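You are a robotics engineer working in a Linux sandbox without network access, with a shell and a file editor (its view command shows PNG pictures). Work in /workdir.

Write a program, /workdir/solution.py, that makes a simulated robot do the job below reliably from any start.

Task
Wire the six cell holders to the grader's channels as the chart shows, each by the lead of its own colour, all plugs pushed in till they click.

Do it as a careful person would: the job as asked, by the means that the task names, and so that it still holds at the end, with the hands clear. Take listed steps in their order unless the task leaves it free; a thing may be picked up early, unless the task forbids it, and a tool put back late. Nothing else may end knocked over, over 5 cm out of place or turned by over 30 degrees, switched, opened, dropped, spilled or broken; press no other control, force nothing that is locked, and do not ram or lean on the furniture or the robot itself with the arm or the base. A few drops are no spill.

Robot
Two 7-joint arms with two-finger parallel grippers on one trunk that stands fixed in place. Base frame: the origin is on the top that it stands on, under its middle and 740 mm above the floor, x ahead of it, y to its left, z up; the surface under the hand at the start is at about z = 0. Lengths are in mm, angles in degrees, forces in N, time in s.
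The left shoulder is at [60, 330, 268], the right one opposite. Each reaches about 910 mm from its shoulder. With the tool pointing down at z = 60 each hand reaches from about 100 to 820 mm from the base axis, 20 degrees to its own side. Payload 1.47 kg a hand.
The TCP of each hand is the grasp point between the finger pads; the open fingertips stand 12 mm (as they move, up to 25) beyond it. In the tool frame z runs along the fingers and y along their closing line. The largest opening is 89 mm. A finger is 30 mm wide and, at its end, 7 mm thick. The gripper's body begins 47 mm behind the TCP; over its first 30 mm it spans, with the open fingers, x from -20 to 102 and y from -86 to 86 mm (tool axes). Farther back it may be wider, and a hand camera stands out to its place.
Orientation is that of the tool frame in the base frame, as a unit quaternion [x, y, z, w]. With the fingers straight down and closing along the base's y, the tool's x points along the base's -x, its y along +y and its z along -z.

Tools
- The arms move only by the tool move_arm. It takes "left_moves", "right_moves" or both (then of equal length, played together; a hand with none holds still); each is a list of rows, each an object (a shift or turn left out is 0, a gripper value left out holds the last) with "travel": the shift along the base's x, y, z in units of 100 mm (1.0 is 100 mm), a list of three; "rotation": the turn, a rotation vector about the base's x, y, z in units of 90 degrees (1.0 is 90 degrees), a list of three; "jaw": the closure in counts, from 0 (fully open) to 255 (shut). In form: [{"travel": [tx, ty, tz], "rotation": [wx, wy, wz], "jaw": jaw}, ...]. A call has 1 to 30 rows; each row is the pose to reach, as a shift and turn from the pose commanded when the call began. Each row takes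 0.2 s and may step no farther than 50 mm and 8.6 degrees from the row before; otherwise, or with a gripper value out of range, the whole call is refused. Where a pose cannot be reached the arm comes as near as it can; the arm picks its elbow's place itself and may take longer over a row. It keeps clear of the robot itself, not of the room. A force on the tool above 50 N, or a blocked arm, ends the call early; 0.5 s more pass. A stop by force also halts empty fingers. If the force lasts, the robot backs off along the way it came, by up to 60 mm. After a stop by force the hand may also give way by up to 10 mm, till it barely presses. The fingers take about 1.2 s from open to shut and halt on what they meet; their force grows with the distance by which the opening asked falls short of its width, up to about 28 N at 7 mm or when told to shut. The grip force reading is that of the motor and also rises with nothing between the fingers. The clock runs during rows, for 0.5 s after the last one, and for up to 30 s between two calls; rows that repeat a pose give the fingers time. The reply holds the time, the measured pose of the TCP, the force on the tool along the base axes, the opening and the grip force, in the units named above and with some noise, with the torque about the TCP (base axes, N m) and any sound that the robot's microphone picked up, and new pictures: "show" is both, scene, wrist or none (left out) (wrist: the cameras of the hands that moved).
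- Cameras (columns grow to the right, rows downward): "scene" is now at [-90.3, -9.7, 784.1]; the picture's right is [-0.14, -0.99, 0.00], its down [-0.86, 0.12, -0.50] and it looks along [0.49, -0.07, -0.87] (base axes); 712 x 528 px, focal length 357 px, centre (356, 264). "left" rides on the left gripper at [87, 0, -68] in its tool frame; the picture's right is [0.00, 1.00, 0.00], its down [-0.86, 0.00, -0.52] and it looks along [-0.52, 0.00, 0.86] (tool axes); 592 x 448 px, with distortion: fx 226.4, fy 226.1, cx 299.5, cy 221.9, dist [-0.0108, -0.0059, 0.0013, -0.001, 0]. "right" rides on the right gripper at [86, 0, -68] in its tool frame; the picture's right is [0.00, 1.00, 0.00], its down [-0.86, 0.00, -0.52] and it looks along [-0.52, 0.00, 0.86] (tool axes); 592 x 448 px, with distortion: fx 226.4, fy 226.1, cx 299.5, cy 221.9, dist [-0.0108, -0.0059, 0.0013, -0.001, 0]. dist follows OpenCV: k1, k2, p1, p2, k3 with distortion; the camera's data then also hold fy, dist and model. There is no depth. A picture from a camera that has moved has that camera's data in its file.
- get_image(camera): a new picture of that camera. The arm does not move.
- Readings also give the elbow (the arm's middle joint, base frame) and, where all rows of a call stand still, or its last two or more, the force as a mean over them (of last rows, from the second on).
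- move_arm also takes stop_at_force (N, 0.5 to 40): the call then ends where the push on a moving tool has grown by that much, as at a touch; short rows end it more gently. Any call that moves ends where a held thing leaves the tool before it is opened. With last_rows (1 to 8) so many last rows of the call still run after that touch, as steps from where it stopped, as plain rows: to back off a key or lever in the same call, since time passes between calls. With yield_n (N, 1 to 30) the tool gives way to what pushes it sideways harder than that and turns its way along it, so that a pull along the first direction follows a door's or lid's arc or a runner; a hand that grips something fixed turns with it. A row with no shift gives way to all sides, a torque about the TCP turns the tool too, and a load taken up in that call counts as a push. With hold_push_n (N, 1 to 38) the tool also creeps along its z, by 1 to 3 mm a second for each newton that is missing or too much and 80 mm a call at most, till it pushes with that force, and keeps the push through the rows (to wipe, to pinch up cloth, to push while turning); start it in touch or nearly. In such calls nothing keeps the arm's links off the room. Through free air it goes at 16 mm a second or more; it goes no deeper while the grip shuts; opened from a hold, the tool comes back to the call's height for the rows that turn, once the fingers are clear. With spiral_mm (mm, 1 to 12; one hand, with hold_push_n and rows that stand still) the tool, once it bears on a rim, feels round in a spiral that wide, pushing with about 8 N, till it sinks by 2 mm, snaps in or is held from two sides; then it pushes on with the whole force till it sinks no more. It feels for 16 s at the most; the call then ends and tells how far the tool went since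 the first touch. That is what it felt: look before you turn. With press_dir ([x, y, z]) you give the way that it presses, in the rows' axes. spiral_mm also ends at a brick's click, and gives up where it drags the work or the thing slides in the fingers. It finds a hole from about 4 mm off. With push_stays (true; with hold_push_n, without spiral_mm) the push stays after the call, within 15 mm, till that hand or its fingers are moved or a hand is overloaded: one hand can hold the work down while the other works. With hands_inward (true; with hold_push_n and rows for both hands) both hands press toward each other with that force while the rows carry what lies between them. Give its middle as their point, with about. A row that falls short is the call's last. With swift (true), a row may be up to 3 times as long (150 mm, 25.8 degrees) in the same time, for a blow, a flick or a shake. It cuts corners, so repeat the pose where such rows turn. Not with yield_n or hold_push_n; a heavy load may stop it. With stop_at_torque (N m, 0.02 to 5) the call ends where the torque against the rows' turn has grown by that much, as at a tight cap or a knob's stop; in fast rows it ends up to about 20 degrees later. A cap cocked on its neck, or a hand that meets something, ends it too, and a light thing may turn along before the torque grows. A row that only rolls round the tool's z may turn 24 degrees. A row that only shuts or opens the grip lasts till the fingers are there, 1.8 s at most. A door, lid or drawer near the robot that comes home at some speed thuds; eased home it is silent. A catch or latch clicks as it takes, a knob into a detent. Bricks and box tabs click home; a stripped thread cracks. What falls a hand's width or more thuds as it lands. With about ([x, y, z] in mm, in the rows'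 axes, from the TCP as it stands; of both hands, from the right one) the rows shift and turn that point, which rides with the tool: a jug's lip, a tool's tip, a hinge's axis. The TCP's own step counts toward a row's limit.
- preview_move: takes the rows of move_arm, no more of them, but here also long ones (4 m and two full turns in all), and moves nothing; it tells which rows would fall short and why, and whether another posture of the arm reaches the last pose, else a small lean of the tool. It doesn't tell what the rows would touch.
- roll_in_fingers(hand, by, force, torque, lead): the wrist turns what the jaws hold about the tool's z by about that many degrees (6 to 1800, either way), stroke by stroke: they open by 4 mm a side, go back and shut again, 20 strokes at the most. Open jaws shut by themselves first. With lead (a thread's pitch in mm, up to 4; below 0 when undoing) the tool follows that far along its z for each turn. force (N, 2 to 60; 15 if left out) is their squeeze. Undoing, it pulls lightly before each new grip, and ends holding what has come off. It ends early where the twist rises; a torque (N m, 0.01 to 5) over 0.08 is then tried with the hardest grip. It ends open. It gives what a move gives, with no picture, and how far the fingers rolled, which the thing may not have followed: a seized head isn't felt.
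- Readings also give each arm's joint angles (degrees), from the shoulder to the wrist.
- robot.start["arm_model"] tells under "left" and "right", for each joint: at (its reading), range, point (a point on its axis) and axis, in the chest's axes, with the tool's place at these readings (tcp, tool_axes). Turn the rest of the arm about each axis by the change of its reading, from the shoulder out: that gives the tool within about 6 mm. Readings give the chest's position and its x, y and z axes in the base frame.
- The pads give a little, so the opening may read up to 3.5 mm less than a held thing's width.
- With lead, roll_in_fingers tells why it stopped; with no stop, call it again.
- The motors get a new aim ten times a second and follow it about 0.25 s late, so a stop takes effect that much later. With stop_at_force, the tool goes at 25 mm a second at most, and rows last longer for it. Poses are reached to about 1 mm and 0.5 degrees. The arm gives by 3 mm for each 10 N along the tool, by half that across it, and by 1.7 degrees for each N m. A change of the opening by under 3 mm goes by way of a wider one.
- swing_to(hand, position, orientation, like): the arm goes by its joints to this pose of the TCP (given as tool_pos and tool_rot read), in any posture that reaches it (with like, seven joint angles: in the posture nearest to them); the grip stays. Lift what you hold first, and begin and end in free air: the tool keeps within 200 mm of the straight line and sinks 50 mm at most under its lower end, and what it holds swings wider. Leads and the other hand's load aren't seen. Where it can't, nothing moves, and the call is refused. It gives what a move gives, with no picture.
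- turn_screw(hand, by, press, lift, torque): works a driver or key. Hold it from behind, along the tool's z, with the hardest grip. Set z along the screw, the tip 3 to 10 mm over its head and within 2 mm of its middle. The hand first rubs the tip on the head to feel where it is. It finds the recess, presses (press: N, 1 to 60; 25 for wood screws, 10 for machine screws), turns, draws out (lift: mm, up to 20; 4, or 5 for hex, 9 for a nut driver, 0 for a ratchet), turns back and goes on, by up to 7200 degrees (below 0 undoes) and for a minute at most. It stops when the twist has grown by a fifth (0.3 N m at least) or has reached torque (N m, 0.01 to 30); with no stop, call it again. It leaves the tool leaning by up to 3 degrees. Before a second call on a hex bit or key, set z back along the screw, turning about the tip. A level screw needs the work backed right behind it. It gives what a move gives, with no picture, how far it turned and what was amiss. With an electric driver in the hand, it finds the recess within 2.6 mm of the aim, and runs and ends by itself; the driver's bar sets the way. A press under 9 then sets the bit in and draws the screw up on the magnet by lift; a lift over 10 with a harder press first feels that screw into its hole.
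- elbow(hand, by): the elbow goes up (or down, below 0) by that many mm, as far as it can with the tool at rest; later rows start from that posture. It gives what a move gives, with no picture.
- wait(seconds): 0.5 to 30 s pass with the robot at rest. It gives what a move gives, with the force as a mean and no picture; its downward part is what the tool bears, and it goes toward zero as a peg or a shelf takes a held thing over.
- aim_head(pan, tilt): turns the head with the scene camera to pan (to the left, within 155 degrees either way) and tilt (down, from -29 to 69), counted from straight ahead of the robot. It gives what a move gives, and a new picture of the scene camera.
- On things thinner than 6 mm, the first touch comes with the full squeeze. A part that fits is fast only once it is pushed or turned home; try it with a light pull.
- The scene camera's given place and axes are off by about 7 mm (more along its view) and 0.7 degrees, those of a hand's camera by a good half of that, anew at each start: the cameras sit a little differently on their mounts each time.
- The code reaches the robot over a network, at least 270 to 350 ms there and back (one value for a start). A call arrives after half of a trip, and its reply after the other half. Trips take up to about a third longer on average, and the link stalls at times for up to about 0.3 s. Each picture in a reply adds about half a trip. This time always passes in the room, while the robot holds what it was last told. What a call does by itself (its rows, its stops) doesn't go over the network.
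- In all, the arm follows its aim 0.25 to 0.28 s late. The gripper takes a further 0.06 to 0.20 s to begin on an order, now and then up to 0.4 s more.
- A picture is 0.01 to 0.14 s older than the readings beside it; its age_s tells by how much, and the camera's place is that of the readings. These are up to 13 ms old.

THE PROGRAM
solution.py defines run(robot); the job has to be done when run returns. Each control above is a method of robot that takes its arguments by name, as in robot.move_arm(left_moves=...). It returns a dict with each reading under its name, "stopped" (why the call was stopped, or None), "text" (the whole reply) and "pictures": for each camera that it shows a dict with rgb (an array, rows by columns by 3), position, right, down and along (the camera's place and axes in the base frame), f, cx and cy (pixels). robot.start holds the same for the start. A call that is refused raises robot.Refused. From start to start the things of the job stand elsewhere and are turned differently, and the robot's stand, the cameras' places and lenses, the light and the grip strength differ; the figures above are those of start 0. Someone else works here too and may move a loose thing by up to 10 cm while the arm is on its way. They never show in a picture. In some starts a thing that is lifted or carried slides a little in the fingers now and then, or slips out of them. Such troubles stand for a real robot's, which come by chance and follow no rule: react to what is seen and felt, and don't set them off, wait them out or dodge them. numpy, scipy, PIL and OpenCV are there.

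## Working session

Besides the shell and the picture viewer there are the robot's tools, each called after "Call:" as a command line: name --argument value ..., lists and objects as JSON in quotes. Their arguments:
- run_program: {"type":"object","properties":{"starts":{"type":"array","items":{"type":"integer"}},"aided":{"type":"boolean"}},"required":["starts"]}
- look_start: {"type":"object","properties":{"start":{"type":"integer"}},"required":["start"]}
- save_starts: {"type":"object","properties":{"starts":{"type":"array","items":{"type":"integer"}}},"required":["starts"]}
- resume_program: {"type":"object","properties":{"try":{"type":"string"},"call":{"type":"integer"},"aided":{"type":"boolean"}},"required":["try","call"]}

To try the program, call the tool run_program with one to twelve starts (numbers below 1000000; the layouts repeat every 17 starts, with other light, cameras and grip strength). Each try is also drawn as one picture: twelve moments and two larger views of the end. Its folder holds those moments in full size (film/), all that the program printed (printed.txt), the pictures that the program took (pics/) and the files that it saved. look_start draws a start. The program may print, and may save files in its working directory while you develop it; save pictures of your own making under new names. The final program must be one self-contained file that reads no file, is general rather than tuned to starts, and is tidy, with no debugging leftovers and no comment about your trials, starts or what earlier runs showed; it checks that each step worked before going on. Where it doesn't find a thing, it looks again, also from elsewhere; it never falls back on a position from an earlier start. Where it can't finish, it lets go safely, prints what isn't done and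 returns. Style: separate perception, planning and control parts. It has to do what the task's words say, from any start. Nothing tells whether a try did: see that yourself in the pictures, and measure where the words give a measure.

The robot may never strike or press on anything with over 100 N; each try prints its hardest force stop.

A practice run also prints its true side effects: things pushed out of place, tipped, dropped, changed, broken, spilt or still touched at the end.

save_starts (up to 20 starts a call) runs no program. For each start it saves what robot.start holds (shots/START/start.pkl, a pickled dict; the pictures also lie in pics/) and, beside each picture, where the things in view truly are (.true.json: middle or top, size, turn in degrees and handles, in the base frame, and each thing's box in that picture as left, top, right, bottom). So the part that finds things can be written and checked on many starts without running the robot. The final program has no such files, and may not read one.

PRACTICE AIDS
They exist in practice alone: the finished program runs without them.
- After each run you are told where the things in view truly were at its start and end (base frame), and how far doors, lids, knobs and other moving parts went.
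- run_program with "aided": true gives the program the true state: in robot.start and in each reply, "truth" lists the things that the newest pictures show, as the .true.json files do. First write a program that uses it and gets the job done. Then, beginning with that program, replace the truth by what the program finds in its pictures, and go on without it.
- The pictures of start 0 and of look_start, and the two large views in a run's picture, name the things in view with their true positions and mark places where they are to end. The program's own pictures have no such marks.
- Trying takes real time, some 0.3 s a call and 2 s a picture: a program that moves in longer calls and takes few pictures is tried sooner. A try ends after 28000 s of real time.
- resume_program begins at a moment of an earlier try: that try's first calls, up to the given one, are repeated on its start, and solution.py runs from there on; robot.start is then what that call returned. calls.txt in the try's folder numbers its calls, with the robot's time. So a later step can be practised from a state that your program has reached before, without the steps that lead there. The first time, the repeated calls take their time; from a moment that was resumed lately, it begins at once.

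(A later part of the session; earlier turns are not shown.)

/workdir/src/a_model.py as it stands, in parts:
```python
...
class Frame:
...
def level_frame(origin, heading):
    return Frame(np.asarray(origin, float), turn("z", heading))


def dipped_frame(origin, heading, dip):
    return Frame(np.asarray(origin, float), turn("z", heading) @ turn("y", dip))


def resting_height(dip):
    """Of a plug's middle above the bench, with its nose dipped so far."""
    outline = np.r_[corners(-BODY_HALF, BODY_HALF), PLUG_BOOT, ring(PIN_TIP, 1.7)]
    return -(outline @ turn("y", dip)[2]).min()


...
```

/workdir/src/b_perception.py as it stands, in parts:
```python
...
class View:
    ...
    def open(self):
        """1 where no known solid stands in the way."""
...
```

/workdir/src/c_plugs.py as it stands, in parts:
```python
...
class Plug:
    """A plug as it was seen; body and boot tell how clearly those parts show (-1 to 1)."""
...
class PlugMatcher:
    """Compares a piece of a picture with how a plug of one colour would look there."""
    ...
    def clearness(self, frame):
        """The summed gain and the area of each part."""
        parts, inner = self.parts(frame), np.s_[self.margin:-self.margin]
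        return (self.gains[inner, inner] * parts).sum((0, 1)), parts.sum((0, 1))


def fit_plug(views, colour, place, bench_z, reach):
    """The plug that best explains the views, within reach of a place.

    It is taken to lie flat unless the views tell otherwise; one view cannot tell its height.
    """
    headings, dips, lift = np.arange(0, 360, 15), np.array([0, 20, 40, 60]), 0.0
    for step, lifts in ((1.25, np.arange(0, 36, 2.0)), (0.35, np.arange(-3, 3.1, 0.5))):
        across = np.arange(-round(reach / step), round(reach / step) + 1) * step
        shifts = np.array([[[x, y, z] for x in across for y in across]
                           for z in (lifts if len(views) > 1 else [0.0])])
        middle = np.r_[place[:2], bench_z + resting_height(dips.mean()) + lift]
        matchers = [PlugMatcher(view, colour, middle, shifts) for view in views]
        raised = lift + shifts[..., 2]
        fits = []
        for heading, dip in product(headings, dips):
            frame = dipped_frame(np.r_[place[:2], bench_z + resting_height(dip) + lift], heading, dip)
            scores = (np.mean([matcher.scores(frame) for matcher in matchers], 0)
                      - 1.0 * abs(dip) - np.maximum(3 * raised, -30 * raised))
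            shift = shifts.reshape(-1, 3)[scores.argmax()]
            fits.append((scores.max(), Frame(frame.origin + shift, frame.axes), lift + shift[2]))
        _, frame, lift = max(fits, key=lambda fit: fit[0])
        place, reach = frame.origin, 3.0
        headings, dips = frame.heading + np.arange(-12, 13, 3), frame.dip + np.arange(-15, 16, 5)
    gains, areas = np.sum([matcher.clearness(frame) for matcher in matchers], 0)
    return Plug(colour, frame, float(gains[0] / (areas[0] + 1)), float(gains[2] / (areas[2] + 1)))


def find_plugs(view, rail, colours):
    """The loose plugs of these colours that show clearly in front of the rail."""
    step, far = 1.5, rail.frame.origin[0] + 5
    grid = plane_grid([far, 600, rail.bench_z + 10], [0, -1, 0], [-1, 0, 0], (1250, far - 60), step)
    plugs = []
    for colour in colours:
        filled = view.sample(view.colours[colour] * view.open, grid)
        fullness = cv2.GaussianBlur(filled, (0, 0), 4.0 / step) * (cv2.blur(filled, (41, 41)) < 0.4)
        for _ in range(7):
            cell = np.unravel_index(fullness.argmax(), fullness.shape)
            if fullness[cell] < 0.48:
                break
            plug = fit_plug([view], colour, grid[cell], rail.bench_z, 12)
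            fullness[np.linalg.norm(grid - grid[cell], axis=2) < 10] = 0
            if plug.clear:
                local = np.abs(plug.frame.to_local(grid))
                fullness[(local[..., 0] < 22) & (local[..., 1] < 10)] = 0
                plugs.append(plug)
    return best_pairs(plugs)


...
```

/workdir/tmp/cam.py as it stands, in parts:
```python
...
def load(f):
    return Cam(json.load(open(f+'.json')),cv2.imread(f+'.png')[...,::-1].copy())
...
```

```bash
cd /workdir && cat src/f_job.py
```

```text
# ======================================================================================
# The job
# ======================================================================================

PLUG_WIDTHS = (11.0, 15.8)
CABLE_WIDTHS = (1.0, 6.0)
PUSH_FORCE = 20.0
WIDEST_GAP = 1.5
HEAD_AIMS = ((-5, 55), (-18, 48), (8, 48), (-5, 66))
MOST_ROUNDS = 60


class Job:
    def __init__(self, robot):
        self.rig = Rig(robot)
        self.hands = {side: Hand(self.rig, side) for side in SIDES}
        self.hand = None
        self.rail = self.planner = self.overview = None
        self.wanted = {}  # the lead's colour for each socket
        self.seated = set()
        self.doubted = set()  # seated, but perhaps pulled off their catch since
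        self.plugs = []
        self.failed = []  # plugs and pieces of cable that could not be taken
        self.vain_searches = 0
        self.draws = dict.fromkeys(COLOURS, 0)  # since a plug of that lead last went in
        self.hold = None  # the frame of the held plug in the tool frame

    # ---- getting to know the bench ----

    def survey(self):
        for hand in self.hands.values():
            hand.travel(parking_pose(hand.side), opening=FULL_OPENING)
            hand.straighten()
        rail, chart = self.read_bench()
        self.wanted = {**rail.holder_colours, **dict(zip(CHANNELS, chart))}
        self.rail = self.locate_sockets(rail)
        self.planner = Planner(self.rail, [hand.arm for hand in self.hands.values()])

    def read_bench(self):
        for pan, tilt in HEAD_AIMS:
            view = View(self.rig.call("aim_head", pan=pan, tilt=tilt)["pictures"]["scene"])
            rail = find_rail(view)
            chart = rail and read_chart(view, rail)
            log("scene", rail and (rail.frame.origin, rail.frame.heading, list(rail.holder_colours.values())), chart)
            if chart:
                return rail, chart
        raise GiveUp("the holders or the chart could not be made out")

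    def locate_sockets(self, rail):
        shots = []
        for side in SIDES:
            hand = self.use(side)
            for number in range(len(calibration_poses(rail, side))):
                picture = hand.picture_from(calibration_poses(rail, side)[number], height=0)
                shots.append((side, picture, hand.solids()))
                if len(shots) == 1:
                    rail = snap_rail(View(picture), rail) or rail
        rail, mounts, agreeing = calibrate(shots, rail)
        log("calibrated", rail.frame.origin, rail.frame.heading, mounts, agreeing, np.abs(rail.offsets).max())
        if min(agreeing.values()) < 10:
            raise GiveUp("the sockets could not be made out")
        for side, mount in mounts.items():
            self.hands[side].mount = mount
        return rail

    def use(self, side):
        """The hand of this side, once the other one is out of its way."""
        if self.hand and self.hand.side != side:
            self.hand.travel(parking_pose(self.hand.side), height=160)
            self.hand.straighten()
        self.hand = self.hands[side]
        return self.hand

    def bench_view(self, picture):
        """A view with the robot, the rail and the seated plugs masked."""
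        solids = self.hand.solids() + self.rail.solids()
        solids += [arm.shoulder.to_base(corners(*ARM_FOOT)) for arm in self.planner.arms]
        solids += [self.rail.seated_plug(index).to_base(PLUG_ROOM) for index in self.seated]
        return View(picture, self.hand.mount, solids)

    def sockets(self, colour):
        own = {index for index, wanted in self.wanted.items() if wanted == colour}
        return Sockets(open=sorted(own - self.seated), filled=sorted(own & self.seated))

    def obstacles(self, but=None):
        return Obstacles([self.rail.seated_plug(index) for index in self.seated],
                         [plug.frame for plug in self.plugs if plug is not but])

    # ---- choosing what to do next ----

    def wire(self):
        for _ in range(MOST_ROUNDS):
            task = None
            try:
                if self.rig.heard("pop"):
                    self.doubted |= self.seated
                    self.inspect()
                if self.seated == set(self.wanted) and self.all_fast():
                    return
                task = self.next_task()
                log("task", type(task).__name__, task.target.colour, task.target.frame.origin, task.target.frame.heading, task.grasp.arm.side, task.grasp.arm.angles(task.grasp.pose), getattr(task, "socket", None) if isinstance(task, Pick) else task.target.along, getattr(task, "direct", None), "cost", task.cost)
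                self.use(task.grasp.arm.side)
                if isinstance(task, Pick):
                    self.plug_in(task)
                else:
                    self.draw_out(task)
            except Setback as reason:
                log("SETBACK", reason)
                self.failed += [task.target] if task else []
                self.let_go()
        raise GiveUp("too many attempts were needed")

    def next_task(self):
        middle = np.mean([plug.frame.origin[1] for plug in self.plugs] or [self.rail.frame.origin[1]])
        for side, y in ((self.hand.side, middle), ("left", 240), ("right", -240), ("right", 50)):
            picture = self.use(side).picture_from(overview_pose(self.rail, side, y), opening=FULL_OPENING)
            self.overview = self.bench_view(picture)
            self.hand.straighten()
            self.plugs = find_plugs(self.overview, self.rail)
            log("plugs", [(p.colour, *p.frame.origin[:2].round().tolist(), round(p.frame.heading)) for p in self.plugs])
            tasks = [task for colour in COLOURS for task in self.tasks_for(colour)]
            if tasks:
                return min(tasks, key=lambda task: task.cost)
        self.vain_searches += 1
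        if self.vain_searches > 3:
            raise GiveUp("no lead that can be taken is to be seen")
        self.inspect()
        raise Setback("a plug is missing")

    def tasks_for(self, colour):
        """What can be done for a lead. One that has been begun comes first, then those near
        the rail, since the slack of the finished leads will lie there."""
        view, bench_z = self.overview, self.rail.bench_z
        sockets = self.sockets(colour)
        if not sockets.open:
            return
        plugs = [plug for plug in self.plugs if plug.colour == colour]
        traces = [trace_cable(view, colour, plug.frame, bench_z, 260) for plug in plugs]
        rank = min((self.planner.distance(plug.frame.origin) for plug in plugs), default=0)
        rank = 2 * rank - 900 * bool(sockets.filled) - 200 * bool(self.draws[colour])
        for plug, trace in zip(plugs, traces):
            penalty = 250 * cable_on_top(view, plug, trace) + 300 * self.failures(plug)
            for pick in self.planner.picks(plug, sockets.open, self.obstacles(but=plug),
                                           cable_beside(view, plug)):
                yield replace(pick, cost=rank + pick.cost + penalty)
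        if sockets.filled and not plugs:
            whole = trace_cable(view, colour, self.rail.seated_plug(sockets.filled[0]), bench_z, CABLE_LENGTH)
            traces.append(whole[:30:-1])
        for trace in traces:
            spots = [replace(spot, clutter=spot.clutter + 0.5 * self.failures(spot))
                     for spot in cable_spots(view, colour, trace)]
            draw = self.planner.draw(spots, 90 + 35 * (self.draws[colour] % 4), self.obstacles())
            if draw:
                yield replace(draw, cost=rank + 200 + 0.6 * draw.cost + 80 * self.draws[colour])

    def failures(self, target):
        """How often taking this plug or piece of cable at this place has failed."""
        return sum(type(other) is type(target) and other.colour == target.colour
                   and np.linalg.norm(other.frame.origin - target.frame.origin) < 25
                   for other in self.failed)

    # ---- plugging in ----

    def plug_in(self, task):
        planned = task.target
        task = self.aim(task)
        self.grip_plug(task.grasp)
        start = self.hand.pose
        try:
            if task.direct:
                self.bring(task)
            for spiral in (4, 7) if task.direct else ():
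                if self.insert(task.socket, spiral):
                    self.seated.add(task.socket)
                    self.draws[planned.colour] = 0
                    return
        except Snag:
            self.lay_down(start)
            raise
        except Setback:
            if self.hold is None:
                raise
        self.lay_aside(planned)

    def aim(self, task):
        """Take a last look at the plug; returns the task as that look has it."""
        hand, planned = self.hand, task.target
        for _ in range(3):
            hover = moved(task.grasp.pose, HOVER * UP)
            view = self.bench_view(hand.picture_from(hover, opening=task.grasp.opening))
            plug = find_plug_again(view, task.target)
            if plug is None:
                raise Setback("the plug is no longer there")
            trace = trace_cable(view, plug.colour, plug.frame, self.rail.bench_z, 60)
            covered, beside = cable_on_top(view, plug, trace), cable_beside(view, plug)
            log("close look", plug.frame.origin, plug.frame.heading, plug.body, plug.boot, "beside", beside, "covered", covered)
            if (covered or plug.body < 0.7) and not self.failures(planned) and self.draws[plug.colour] < 2:
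                raise Setback("a cable lies on the plug")
            picks = self.planner.picks(plug, [task.socket], self.obstacles(but=planned), beside, [hand.arm])
            task = min(picks, default=None, key=lambda pick: pick.cost + hand.miss(pick.grasp.pose) / 9)
            if task is None:
                raise Setback("the plug has no room")
            if hand.miss(moved(task.grasp.pose, HOVER * UP)) < 60:
                return task
        raise Setback("the plug looks different from each side")

    def come_down(self, grasp):
        """Lower the open fingers to a grasp; returns by how much they stay above it."""
        hand, above = self.hand, moved(grasp.pose, 16 * UP)
        hand.move(moved(grasp.pose, HOVER * UP), above, opening=grasp.opening, stride=20)
        if not hand.settle(above, 1.0):
            raise Setback("the grasp is out of reach")
        hand.move(grasp.pose, stride=5, stop_at_force=5)
        return hand.pose.origin[2] - grasp.pose.origin[2]

    def grip_plug(self, grasp):
        hand = self.hand
        if self.come_down(grasp) > 3:
            raise Setback("something is under the fingers")
        hold = hand.pose.holding(grasp.pose.carrying(grasp.hold))
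        hand.set_fingers(0)
        log("gripped", hand.opening, hand.pose.origin - grasp.pose.origin, hold.origin)
        if not PLUG_WIDTHS[0] < hand.opening < PLUG_WIDTHS[1]:
            raise Setback("the fingers did not close on the plug alone")
        self.hold = Frame(hold.origin * [1, 0, 1], grasp.hold.axes)

    def carry(self, *poses):
        for pose in poses:
            arrived = self.hand.carry(pose)
            if self.hand.opening < PLUG_WIDTHS[0]:
                self.hold = None
                raise Setback("the plug slipped out")
            if not arrived:
                raise Snag("the lead is caught")

    def carry_over(self, pose):
        self.carry(*self.hand.way_to(pose, CARRY_HEIGHT))

    def bring(self, task):
        """Carry the plug before its socket."""
        hand, sockets = self.hand, self.sockets(task.target.colour)
        self.carry(at_height(hand.pose, CARRY_HEIGHT))
        if sockets.filled:
            self.carry(*self.planner.folding_way(hand.arm, self.hold, hand.pose, sockets.filled[0], task.socket))
        else:
            self.lay_out(task, next(index for index in sockets.open if index != task.socket))

    def lay_out(self, task, last_socket):
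        """Lift the whole lead out from among the others, and lay it down on top of them."""
        hand = self.hand
        top = self.planner.hanging_pose(hand.arm, hand.pose)
        if top is None:
            return
        self.carry(top)
        view = self.bench_view(hand.picture())
        log("aloft", hand.pose.origin, hand.arm.angles(hand.pose), np.array(hand.reading("joint angles")))
        self.rig.call("get_image", camera="scene")
        way = self.planner.laying_way(
            hand.arm, self.hold, task.socket, last_socket, Obstacles(self.obstacles().seated, []),
            lambda frames: crowding(view, frames, 60, but=task.target.colour))
        if way:
            hand.move(*way, stride=14)
            log("laid", hand.miss(way[-1]))

    def check_hold(self, socket):
        """See how the plug sits in the fingers before its socket."""
        hand, level = self.hand, squared(self.hold)
        self.carry_over(self.planner.staging_pose(socket, level))
        seen = find_held_plug(View(hand.picture(), hand.mount), hand.pose.carrying(level))
        log("held", hand.opening, seen, level.origin)
        if seen is None:
            raise Setback("the plug cannot be made out between the fingers")
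        rise, tip = seen
        self.hold = level.carrying(Frame(rise * UP, turn("y", tip)))

    def insert(self, socket, spiral):
        """Push the plug home and let go of it; tells whether it clicked."""
        hand, inward = self.hand, self.rail.frame.axes[:, 0]
        self.check_hold(socket)
        home = self.planner.insertion_pose(socket, self.hold, self.obstacles())
        if home is None:
            log("sits badly")
            raise Setback("the plug sits badly in the fingers")
        before = moved(home, -15 * inward)
        self.carry_over(before)
        hand.settle(before, 0.7)
        self.rig.heard("snap")
        hand.push(inward, PUSH_FORCE, spiral)
        log("pushed", hand.pose.origin - home.origin, self.rig.sounds, hand.opening)
        if self.rig.heard("snap") and (home.origin - hand.pose.origin) @ inward < 8:
            hand.set_fingers(WIDE_OPENING)
            self.hold = None
            return True
        hand.move(moved(hand.pose, -20 * inward), stride=5)
        return False

    # ---- laying things down ----

    def resting_pose(self, colour, hold, near, obstacles, tail):
        return self.planner.resting_pose(self.hand.arm, hold, near, self.sockets(colour), obstacles,
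                                         lambda frames: crowding(self.overview, frames, tail, but=colour))

    def lay_aside(self, plug):
        """Lay the held plug in the open, so that it can be gripped anew."""
        pose = self.resting_pose(plug.colour, squared(self.hold), self.hand.pose,
                                 self.obstacles(but=plug), 60)
        if pose is None:
            raise Setback("there is no place for the plug")
        log("lay aside", pose.origin)
        self.carry_over(moved(pose, 14 * UP))
        self.let_go()

    def lay_down(self, pose):
        """Take what is held back to where it was gripped."""
        above = moved(pose, 14 * UP)
        height = min(self.hand.pose.origin[2], CARRY_HEIGHT)
        self.hand.move(*self.hand.way_to(above, height), stride=25, stop_at_force=2 * SAFE_PULL)
        self.let_go()

    def let_go(self):
        """Lower what the fingers hold to the bench, and open them."""
        hand = self.hand
        if self.hold is not None:
            depth = max(self.hold.origin[2] + BODY_HALF[2] - 1, fingertip_depth(14))
            hand.move(at_height(hand.pose, self.rail.bench_z + depth), stride=8, stop_at_force=4)
            self.hold = None
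        if hand.opening < NARROW_OPENING - 2:
            hand.set_fingers(NARROW_OPENING + 3)

    def draw_out(self, task):
        hand, spot, grasp = self.hand, task.target, task.grasp
        self.draws[spot.colour] += 1
        yaw = hand.arm.angles(grasp.pose)[0]
        picture = hand.picture_from(viewpoint(spot.frame.origin + 165 * UP, yaw), opening=grasp.opening)
        spot = find_cable_again(self.bench_view(picture), spot)
        if spot is None or spot.clutter > 0.3:
            raise Setback("the cable does not lie free there")
        grasp = self.planner.cable_grasp(hand.arm, spot.frame, spot.along, grasp.hold.axes[0, 0] > 0)
        others = Obstacles(self.obstacles().seated,
                           [plug.frame for plug in self.plugs if plug.colour != spot.colour])
        goal = self.resting_pose(spot.colour, grasp.hold, grasp.pose, others, spot.along + 20)
        if goal is None or not self.planner.has_room(grasp, self.obstacles()):
            raise Setback("there is no room to draw the lead out")
        if self.come_down(replace(grasp, pose=moved(grasp.pose, -0.5 * UP))) > 4:
            raise Setback("something is under the fingers")
        hand.set_fingers(0)
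        log("cable gripped", hand.opening, hand.pose.origin - grasp.pose.origin, hand.reading("force"), "goal", goal.origin, goal.to_base(grasp.hold.origin))
        if not CABLE_WIDTHS[0] < hand.opening < CABLE_WIDTHS[1]:
            raise Setback("the fingers did not close on the cable alone")
        self.hold = grasp.hold
        height = min(spot.along + 75, 240)
        ahead = goal.to_base(grasp.hold.origin) - goal.origin
        for corner in (at_height(hand.pose, height), at_height(moved(goal, ahead), height), moved(goal, 14 * UP)):
            if not hand.carry(corner):
                raise Setback("the lead is caught")
        self.let_go()

    # ---- checking ----

    def inspect(self):
        """Look at all sockets from above, and press each plug that does not look home."""
        unsure = {}
        for side, group in zip(("left", "left", "right"), np.reshape(range(len(SOCKET_Y)), (3, -1))):
            hand = self.use(side)
            picture = hand.picture_from(inspection_pose(self.rail, group), opening=FULL_OPENING)
            for index in map(int, group):
                gap = socket_gap(View(picture, hand.mount), self.rail, index, self.wanted[index])
                if (gap is None or gap > WIDEST_GAP) if index in self.seated else gap is not None:
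                    unsure[index] = gap or 0.0
        for index, gap in unsure.items():
            self.press(index, gap)

    def press(self, socket, gap=0.0):
        """Feel whether a socket has its plug, and push that home."""
        inward = self.rail.frame.axes[:, 0]
        grasp = self.planner.pressing_grasp(socket)
        hand, pose = self.use(grasp.arm.side), moved(grasp.pose, -gap * inward)
        hand.travel(moved(pose, HOVER * UP), opening=grasp.opening)
        self.come_down(replace(grasp, pose=pose))
        hand.set_fingers(0)
        gripped = hand.opening > PLUG_WIDTHS[0]
        if gripped:
            hand.push(inward, PUSH_FORCE, 1)
        log("pressed", socket, gap, hand.opening, hand.pose.origin - grasp.pose.origin, self.rig.sounds)
        hand.set_fingers(WIDE_OPENING)
        self.doubted.discard(socket)
        (self.seated.add if gripped else self.seated.discard)(socket)

    def all_fast(self):
        for socket in sorted(self.doubted & self.seated):
            self.press(socket)
        self.inspect()
        return self.seated == set(self.wanted) and "pop" not in "".join(self.rig.sounds)

    def finish(self):
        if self.hand:
            self.let_go()
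            self.hand.travel(parking_pose(self.hand.side), height=160)

    def left_to_do(self):
        names = [f"the {colour} plug of "
                 + (f"channel {CHANNELS.index(index) + 1}" if index in CHANNELS else "its holder")
                 for index, colour in sorted(self.wanted.items())
                 if index not in self.seated - self.doubted]
        return ", ".join(names) or ("the last check" if self.wanted else "all of the wiring")


def run(robot):
    job = Job(robot)
    try:
        job.survey()
        job.wire()
        print("All six leads are plugged in as the chart shows.")
    except (GiveUp, Setback, robot.Refused) as reason:
        print(f"Not done: {job.left_to_do()} ({reason}).")
    try:
        job.finish()
    except (Setback, robot.Refused) as reason:
        print(f"The arm is not parked ({reason}).")
    log("END", sorted(job.seated), "failed", len(job.failed))
```

```bash
cd /workdir && cat dev/build.sh dev/wrap.py tmp/lib.py tmp/ev1.py tmp/ev1b.py tmp/mkset.py; ls; ls runs | tail -5
```

```text
#!/bin/sh
# build.sh [extra.py]: development build of solution.py
cd /workdir
cat src/[a-z]_*.py $1 dev/wrap.py > solution.py && python -c "import ast;ast.parse(open('solution.py').read())" && wc -l solution.py


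# ---------------- development wrapper ----------------
import pickle as _pickle, time as _time, traceback as _tb
np.set_printoptions(precision=1, suppress=True, linewidth=220, legacy='1.25')
_CALLS = []
_LOG = open('log.txt', 'w')
MOST_ROUNDS = globals().get('DEV_ROUNDS', 26)
def log(*a):
    print('[%d]' % len(_CALLS), *[round(x, 2) if isinstance(x, (float, np.floating)) else x for x in a], flush=True, file=_LOG)
def _strip(r):
    r = dict(r)
    r['pictures'] = {k: {a: b for a, b in v.items() if a != 'rgb'} for k, v in r.get('pictures', {}).items()}
    return r
class _Tap:
    def __init__(s, robot):
        s.r = robot; s.start = robot.start; s.Refused = robot.Refused
    def __getattr__(s, name):
        def f(**kw):
            r = getattr(s.r, name)(**kw)
            _CALLS.append((name, kw, _strip(r)))
            if r.get('heard') and 'hold_push_n' not in kw: log('HEARD', r['heard'])
            if r.get('stopped') and 'hold_push_n' not in kw: log('STOPPED', r['stopped'])
            return r
        return f
_run = globals().get('dev_run', run)
def run(robot):
    t = _time.time()
    try:
        _run(_Tap(robot))
    except Exception:
        print(_tb.format_exc())
    finally:
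        _pickle.dump((_strip(robot.start), _CALLS), open('log.pkl', 'wb'))
        print('real', round(_time.time() - t), 'cpu', round(_time.process_time()), 'calls', len(_CALLS), 'clock', _CALLS[-1][2].get('clock') if _CALLS else 0)
import json,glob,pickle,time,sys,os
exec(''.join(open(f).read() for f in sorted(glob.glob('/workdir/src/[a-z]_*.py'))))
np.set_printoptions(precision=1,suppress=True,linewidth=200)
def loadpic(f):
    d=json.load(open(f+'.json')); d['rgb']=cv2.imread(f+'.png')[...,::-1].copy(); return d
def draw(view,plugs,scale=2,flip=True):
    im=cv2.resize(view.rgb,None,fx=scale,fy=scale,interpolation=cv2.INTER_CUBIC)
    op=cv2.resize(view.open,None,fx=scale,fy=scale,interpolation=cv2.INTER_NEAREST)
    im=(im*(0.6+0.4*op[...,None])).astype(np.uint8)
    for p in plugs:
        for part in (PLUG_BODY,PLUG_BOOT):
            px=(view.project(p.frame.to_base(part))+.5)*scale-.5
            cv2.polylines(im,[cv2.convexHull((px*16).astype(np.int32))],True,(0,255,255),1,cv2.LINE_AA,4)
    if flip: im=im[::-1,::-1].copy()
    for p in plugs:
        px=(view.project(p.frame.origin)+.5)*scale
        if flip: px=np.array(im.shape[1::-1])-px
        cv2.putText(im,'%.2f %.2f'%(p.body,p.boot),(int(px[0])+15,int(px[1])-12),0,0.45,(0,0,0),1,cv2.LINE_AA)
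    return im
def tile(ims,cols,f):
    ims=list(ims)
    while len(ims)%cols: ims.append(np.zeros_like(ims[0]))
    cv2.imwrite(f,np.vstack([np.hstack(ims[i:i+cols]) for i in range(0,len(ims),cols)])[...,::-1])
class RunLog:
    def __init__(s,d):
        s.d=d if d.startswith('runs') else glob.glob('/workdir/runs/%s*'%d)[0]
        s.start,s.calls=pickle.load(open(s.d+'/log.pkl','rb'))
        s.text=open(s.d+('/log.txt' if os.path.exists(s.d+'/log.txt') else '/printed.txt')).read()
        s.files=sorted(glob.glob(s.d+'/pics/*.png'))
        s.pics={}
        for f in s.files:
            j=json.load(open(f[:-4]+'.json'))
            s.pics[(os.path.basename(f)[:-4].split('_')[1],tuple(np.round(j['position'],1)),round(j.get('age_s',0),3))]=f[:-4]
    def reply(s,n): return s.calls[n-1][2]
    def back(s,n):
        while not s.reply(n).get('pictures'): n-=1
        return n
    def pic(s,n):
        r=s.reply(s.back(n)); side,p=next(iter(r['pictures'].items()))
        return side,loadpic(s.pics[(side,tuple(np.round(np.array(p['position']).tolist(),1)),round(p.get('age_s',0),3))])
    def pose(s,n,side):
        r=s.reply(n); return Frame(np.array(r[side+'_tool_pos'],float),Rotation.from_quat(r[side+'_tool_rot']).as_matrix())
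    def lines(s,pat):
        import re
        return [(int(m.group(1)),m.group(2)) for m in re.finditer(r'^\[(\d+)\] (.*)$',s.text,re.M) if re.match(pat,m.group(2))]
    def calib(s):
        f=s.d+'/calib.pkl'
        if not os.path.exists(f):
            n=s.lines('calibrated')[0][0]; shots=[]
            for i in range(1,n+1):
                if s.reply(i)['pictures']:
                    side,p=s.pic(i)
                    if side=='scene': rail=find_rail(View(p)); continue
                    shots.append((side,p,[s.pose(i,side).to_base(q) for q in hand_parts(s.reply(i)[side+'_width'])]))
            rail=snap_rail(View(shots[0][1]),rail); rail,m,a=calibrate(shots,rail)
            pickle.dump((rail.frame.origin,rail.frame.heading,rail.holder_colours,rail.offsets,m),open(f,'wb'))
        o,h,c,off,s.mounts=pickle.load(open(f,'rb')); s.rail=Rail(level_frame(o,h),c,off)
    def view(s,n,solids=True):
        n=s.back(n); side,p=s.pic(n); pose=s.pose(n,side)
        return side,View(p,s.mounts[side],(s.rail.solids()+[pose.to_base(q) for q in hand_parts(s.reply(n)[side+'_width'])]) if solids else ())
def log(*a):
    if os.environ.get('V'): print(*a)
# recall of find_plugs on saved overviews: ev1.py part parts stride
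exec(open('/workdir/tmp/lib.py').read())
cv2.setNumThreads(1)
S=pickle.load(open('tmp/set.pkl','rb'))[::int(sys.argv[3])][int(sys.argv[1])::int(sys.argv[2])]
Ls={};res=[];t0=time.time()
for d,n,tr in S:
    if d not in Ls: Ls[d]=RunLog(d); Ls[d].calib()
    L=Ls[d]; side,v=L.view(n)
    seated=[i for i in range(12) for c,p,t in tr if np.linalg.norm(L.rail.seated_plug(i).origin-p)<8]+[8,11]
    v.solids=list(v.solids)+[L.rail.seated_plug(i).to_base(PLUG_ROOM) for i in seated]+[level_frame([60,y,268],0).to_base(corners(*ARM_FOOT)) for y in (330,-330)]
    loose=[(c,p,t) for c,p,t in tr if min(np.linalg.norm(L.rail.seated_plug(i).origin-p) for i in range(12))>8]
    ps=find_plugs(v,L.rail,COLOURS[:4]+('white',))
    res.append((d,n,[(c,p,t,float(v.sample(v.open,p[None])[0])) for c,p,t in loose],[(p.colour,p.frame.origin,p.frame.heading,p.frame.dip,p.body,p.boot) for p in ps]))
pickle.dump(res,open('tmp/ev1_%s.pkl'%sys.argv[1],'wb')); print(len(res),(time.time()-t0)/len(res))
exec(open('/workdir/tmp/lib.py').read())
res=sum([pickle.load(open(f,'rb')) for f in glob.glob('tmp/ev1_*.pkl')],[])
miss=[];false=[];err=[];seen=set()
for d,n,loose,ps in res:
    for c,p,t,op in loose:
        if op<.9: continue
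        m=[q for q in ps if q[0]==c and np.linalg.norm(q[1][:2]-p[:2])<14]
        if m: q=min(m,key=lambda q:np.linalg.norm(q[1]-p)); err.append((np.linalg.norm(q[1][:2]-p[:2]),abs(t-90),q[3],q[4],q[5]))
        else: miss.append((d,n,c,p,t))
    false+=[(d,n,q[0],q[1],'%.1f %.1f'%q[4:6]) for q in ps if not any(c==q[0] and np.linalg.norm(q[1][:2]-p[:2])<14 for c,p,t,op in loose)]
err=np.array(err); flat=err[:,1]<8
print('found',len(err),'miss',len(miss),'false',len(false),'flat err pct',np.percentile(err[flat,0],[50,90,99]),'flat dip pct',np.percentile(abs(err[flat,2]),[50,90,99]))
print('tilted',[(int(a),int(b)) for a,b in err[~flat][:,1:3]][:60])
ims=[]
for tag,lst in (('M',miss),('F',false)):
  for d,n,c,p,t in lst:
    k=(tag,d,c,tuple((p[:2]/15).round()))
    if k in seen: continue
    seen.add(k); L=RunLog(d); L.calib(); side,v=L.view(n,False)
    im=cv2.resize(cv2.getRectSubPix(v.rgb,(60,60),tuple(v.project(p))),None,fx=3,fy=3,interpolation=cv2.INTER_CUBIC)[::-1,::-1].copy()
    cv2.putText(im,'%s %s %s:%d %s'%(tag,c[:3],d[7]+'_'+d[14:],n,t),(2,12),0,0.38,(255,255,0),1); ims.append(im)
print(len(ims)); tile(ims[:50],10,'tmp/a.png')
# overviews (and the close look after them) with true plug places -> tmp/set.pkl
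exec(open('/workdir/tmp/lib.py').read())
out=[]
for d in sorted(glob.glob('runs/016_*'))+sorted(glob.glob('runs/015_*')):
    L=RunLog(d)
    if not L.lines('calibrated'): continue
    L.calib()
    for n,_ in L.lines('plugs'):
        n=L.back(n); r=L.reply(n)
        tr=[(t['name'].split()[0],np.array(t['centre'],float),t.get('tilt',90)) for t in r.get('truth',[]) if 'plug' in t['name']]
        out.append((d,n,tr))
pickle.dump(out,open('tmp/set.pkl','wb')); print(len(out))
dev
pics
runs
shots
solution.py
src
start0
tmp
016_start7
016_start8
016_start9
017_start0
018_start0
```

View /workdir/tmp/a.png

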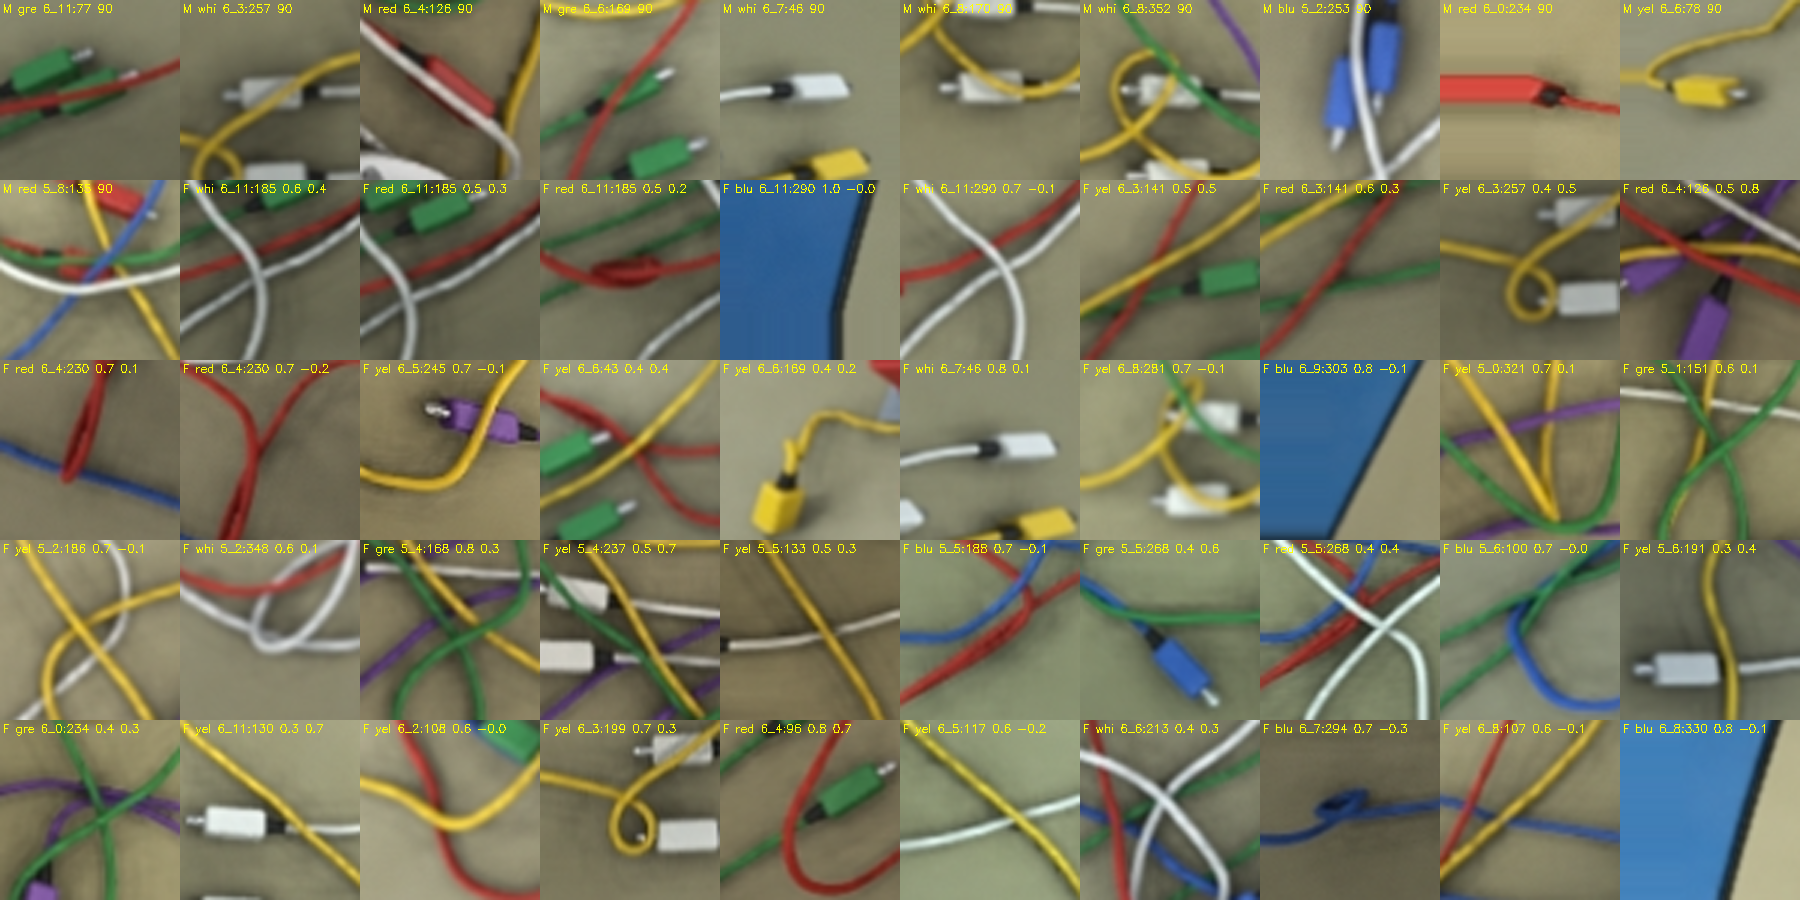

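```bash
cd /workdir && python - <<'E'
s=open('src/c_plugs.py').read()
old=s[s.index('def fit_plug('):s.index('def find_plugs(')]
new='''def fit_plug(views, colour, place, bench_z, reach):
    """The plug that best explains the views, within reach of a place.

    It is taken to lie flat on the bench unless several views tell otherwise.
    """
    stereo = len(views) > 1
    frame, lift = level_frame(place, 0), 0.0
    for step, twists, tips, lifts in ((1.25, range(0, 360, 15), range(0, 61, 20), np.arange(0, 36, 2.0)),
                                      (0.35, range(-12, 13, 3), range(-15, 16, 5), np.arange(-3, 3.1, 0.5))):
        across = np.arange(-round(reach / step), round(reach / step) + 1) * step
        shifts = np.array([[[x, y, z] for x in across for y in across]
                           for z in (lifts if stereo else [0.0])])
        trials = [dipped_frame(np.r_[frame.origin[:2], bench_z + resting_height(dip) + lift], heading, dip)
                  for heading in frame.heading + np.array(twists)
                  for dip in frame.dip + np.array(tips if stereo else [0])]
        middle = np.mean([trial.origin for trial in trials], 0)
        matchers = [PlugMatcher(view, colour, middle, shifts) for view in views]
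        raised = lift + shifts[..., 2]
        fits = []
        for trial in trials:
            scores = (np.mean([matcher.scores(trial) for matcher in matchers], 0)
                      - 1.0 * abs(trial.dip) - np.maximum(3 * raised, -30 * raised))
            shift = shifts.reshape(-1, 3)[scores.argmax()]
            fits.append((scores.max(), Frame(trial.origin + shift, trial.axes), lift + shift[2]))
        _, frame, lift = max(fits, key=lambda fit: fit[0])
        reach = 3.0
    gains, areas = np.sum([matcher.clearness(frame) for matcher in matchers], 0)
    return Plug(colour, frame, float(gains[0] / (areas[0] + 1)), float(gains[2] / (areas[2] + 1)))


'''
open('src/c_plugs.py','w').write(s.replace(old,new))
E
(python tmp/ev1.py 0 2 3 & python tmp/ev1.py 1 2 3; wait); python tmp/ev1b.py
```

```text
66 1.8301836288336553
67 1.870105170491916
found 667 miss 23 false 14 flat err pct [1.  1.8 3.2] flat dip pct [0. 0. 0.]
tilted [(18, 0), (10, 0), (10, 0), (9, 0), (39, 0), (8, 0), (37, 0), (18, 0), (16, 0), (10, 0), (27, 0), (8, 0), (27, 0), (15, 0), (9, 0), (29, 0), (29, 0), (27, 0), (17, 0), (17, 0), (21, 0), (14, 0), (27, 0), (8, 0), (20, 0), (10, 0), (9, 0), (9, 0), (25, 0), (37, 0), (8, 0), (37, 0), (18, 0), (16, 0), (22, 0), (17, 0), (27, 0), (27, 0), (9, 0), (9, 0), (11, 0), (29, 0), (27, 0), (43, 0), (10, 0), (17, 0), (17, 0), (27, 0)]
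23
```

View /workdir/tmp/a.png

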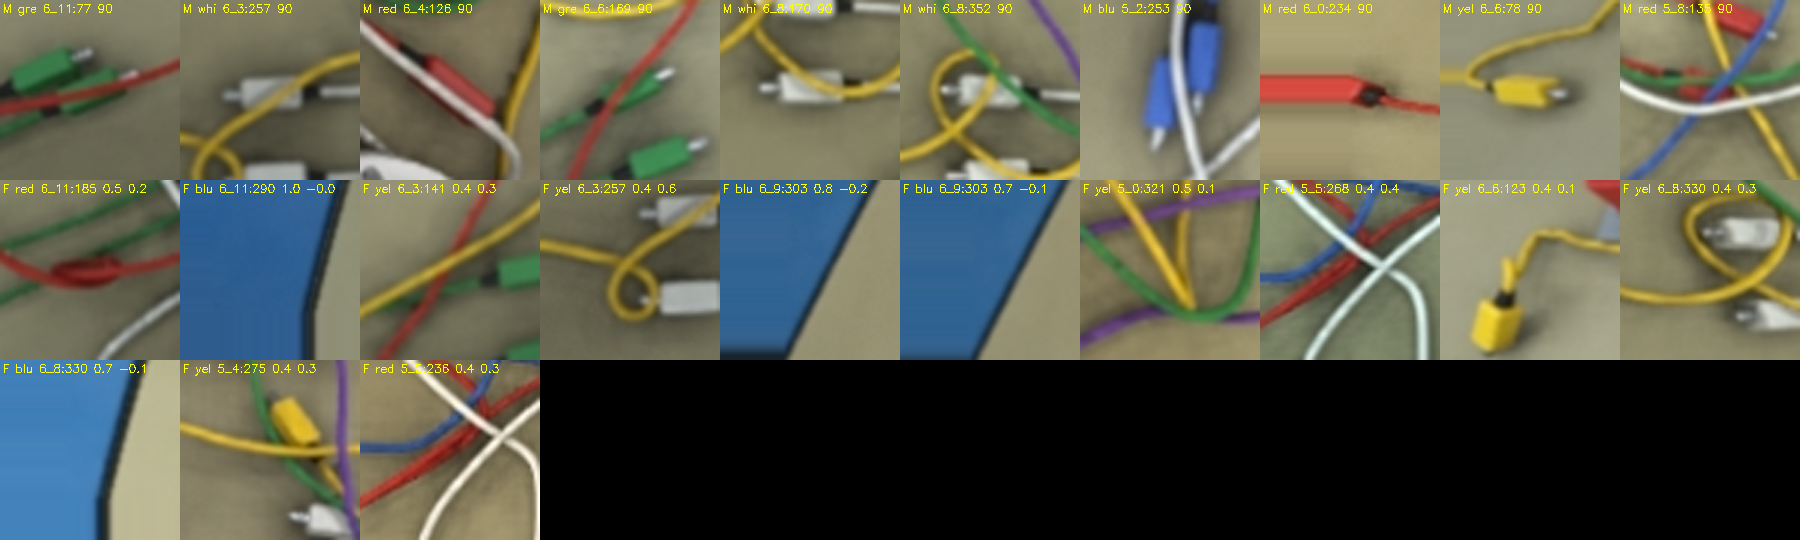

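```bash
cd /workdir && cat tmp/show.py; python tmp/show.py 016_start11 tmp/a.png 1 1.5 290; python - <<'E'
import json,glob
d=json.load(open(glob.glob('/workdir/shots/11/pics/*scene.true.json')[0]))
for t in (d if isinstance(d,list) else d.get('things',d)): print(t)
E
```

```text
# show.py RUN out cols scale call...   (call numbers, or a log pattern with :from:to)
exec(open('/workdir/tmp/lib.py').read())
L=RunLog(sys.argv[1]); out,cols,sc=sys.argv[2],int(sys.argv[3]),float(sys.argv[4]); ns=[]
crop=os.environ.get('CROP')
for a in sys.argv[5:]:
    if a.isdigit(): ns.append(int(a))
    else:
        p,i,j=(a.split(':')+['0','999'])[:3]; ns+=[n for n,_ in L.lines(p)][int(i):int(j)]
ims=[]
for n in ns:
    side,p=L.pic(n); im=p['rgb'] if side=='scene' else p['rgb'][::-1,::-1]
    im=cv2.resize(im,(592,448))
    if crop: x0,y0,x1,y1=map(int,crop.split(',')); im=im[y0:y1,x0:x1]
    im=cv2.resize(im,None,fx=sc,fy=sc,interpolation=cv2.INTER_CUBIC if sc>1 else cv2.INTER_AREA)
    cv2.putText(im,'%d %s'%(n,side),(4,16),0,0.55,(0,255,255),2); ims.append(im)
tile(ims,cols,out)
{'name': 'red lead', 'centre': [318.0, 42.0, 3.0], 'corners': [[397.0, -59.0, 7.0], [280.0, 143.0, 2.0], [250.0, 133.0, 2.0], [361.0, -79.0, 7.0]], 'top_z': 7.0, 'box': [271, 246, 351, 307]}
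{'name': 'red plug', 'centre': [372.0, -98.0, 7.0], 'size': [13.0, 13.0, 48.0], 'yaw': 125.0, 'tilt': 90, 'foot_top_z': [0.0, 13.0], 'box': [351, 247, 364, 257]}
{'name': 'red plug', 'centre': [407.0, -78.0, 7.0], 'size': [13.0, 13.0, 48.0], 'yaw': -15.0, 'tilt': 90, 'foot_top_z': [0.0, 13.0], 'box': [342, 237, 355, 247]}
{'name': 'white lead', 'centre': [300.0, -273.0, 3.0], 'corners': [[321.0, -385.0, 2.0], [310.0, -148.0, 7.0], [270.0, -145.0, 7.0], [293.0, -389.0, 2.0]], 'top_z': 7.0, 'box': [381, 251, 467, 282]}
{'name': 'white plug', 'centre': [272.0, -124.0, 7.0], 'size': [13.0, 13.0, 48.0], 'yaw': 107.0, 'tilt': 90, 'foot_top_z': [0.0, 13.0], 'box': [365, 278, 383, 285]}
{'name': 'white plug', 'centre': [312.0, -127.0, 7.0], 'size': [13.0, 13.0, 48.0], 'yaw': 84.0, 'tilt': 90, 'foot_top_z': [0.0, 13.0], 'box': [363, 265, 381, 272]}
{'name': 'blue lead', 'centre': [182.0, 161.0, 3.0], 'corners': [[209.0, 36.0, 7.0], [189.0, 279.0, 2.0], [160.0, 274.0, 2.0], [169.0, 34.0, 7.0]], 'top_z': 7.0, 'box': [216, 313, 319, 352]}
{'name': 'blue plug', 'centre': [170.0, 12.0, 7.0], 'size': [13.0, 13.0, 48.0], 'yaw': 87.0, 'tilt': 90, 'foot_top_z': [0.0, 13.0], 'box': [319, 323, 338, 331]}
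{'name': 'blue plug', 'centre': [210.0, 14.0, 7.0], 'size': [13.0, 13.0, 48.0], 'yaw': 87.0, 'tilt': 90, 'foot_top_z': [0.0, 13.0], 'box': [316, 308, 335, 316]}
{'name': 'yellow lead', 'centre': [395.0, -368.0, 3.0], 'corners': [[426.0, -476.0, 2.0], [395.0, -240.0, 7.0], [355.0, -247.0, 7.0], [393.0, -478.0, 2.0]], 'top_z': 7.0, 'box': [406, 217, 485, 249]}
{'name': 'yellow plug', 'centre': [352.0, -225.0, 7.0], 'size': [13.0, 13.0, 48.0], 'yaw': 98.0, 'tilt': 90, 'foot_top_z': [0.0, 13.0], 'box': [396, 247, 412, 255]}
{'name': 'yellow plug', 'centre': [391.0, -219.0, 7.0], 'size': [13.0, 13.0, 48.0], 'yaw': 54.0, 'tilt': 90, 'foot_top_z': [0.0, 13.0], 'box': [390, 236, 406, 243]}
{'name': 'green lead', 'centre': [256.0, 207.0, 3.0], 'corners': [[324.0, 98.0, 7.0], [231.0, 314.0, 2.0], [204.0, 306.0, 2.0], [286.0, 82.0, 7.0]], 'top_z': 7.0, 'box': [202, 277, 295, 336]}
{'name': 'green plug', 'centre': [295.0, 62.0, 7.0], 'size': [13.0, 13.0, 48.0], 'yaw': -67.0, 'tilt': 89, 'foot_top_z': [0.0, 14.0], 'box': [294, 280, 311, 290]}
{'name': 'green plug', 'centre': [332.0, 78.0, 7.0], 'size': [13.0, 13.0, 48.0], 'yaw': 117.0, 'tilt': 90, 'foot_top_z': [0.0, 13.0], 'box': [288, 269, 304, 279]}
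{'name': 'purple lead', 'centre': [210.0, -371.0, 3.0], 'corners': [[255.0, -251.0, 7.0], [216.0, -243.0, 7.0], [171.0, -474.0, 2.0], [202.0, -483.0, 2.0]], 'top_z': 7.0, 'box': [423, 279, 500, 298]}
```

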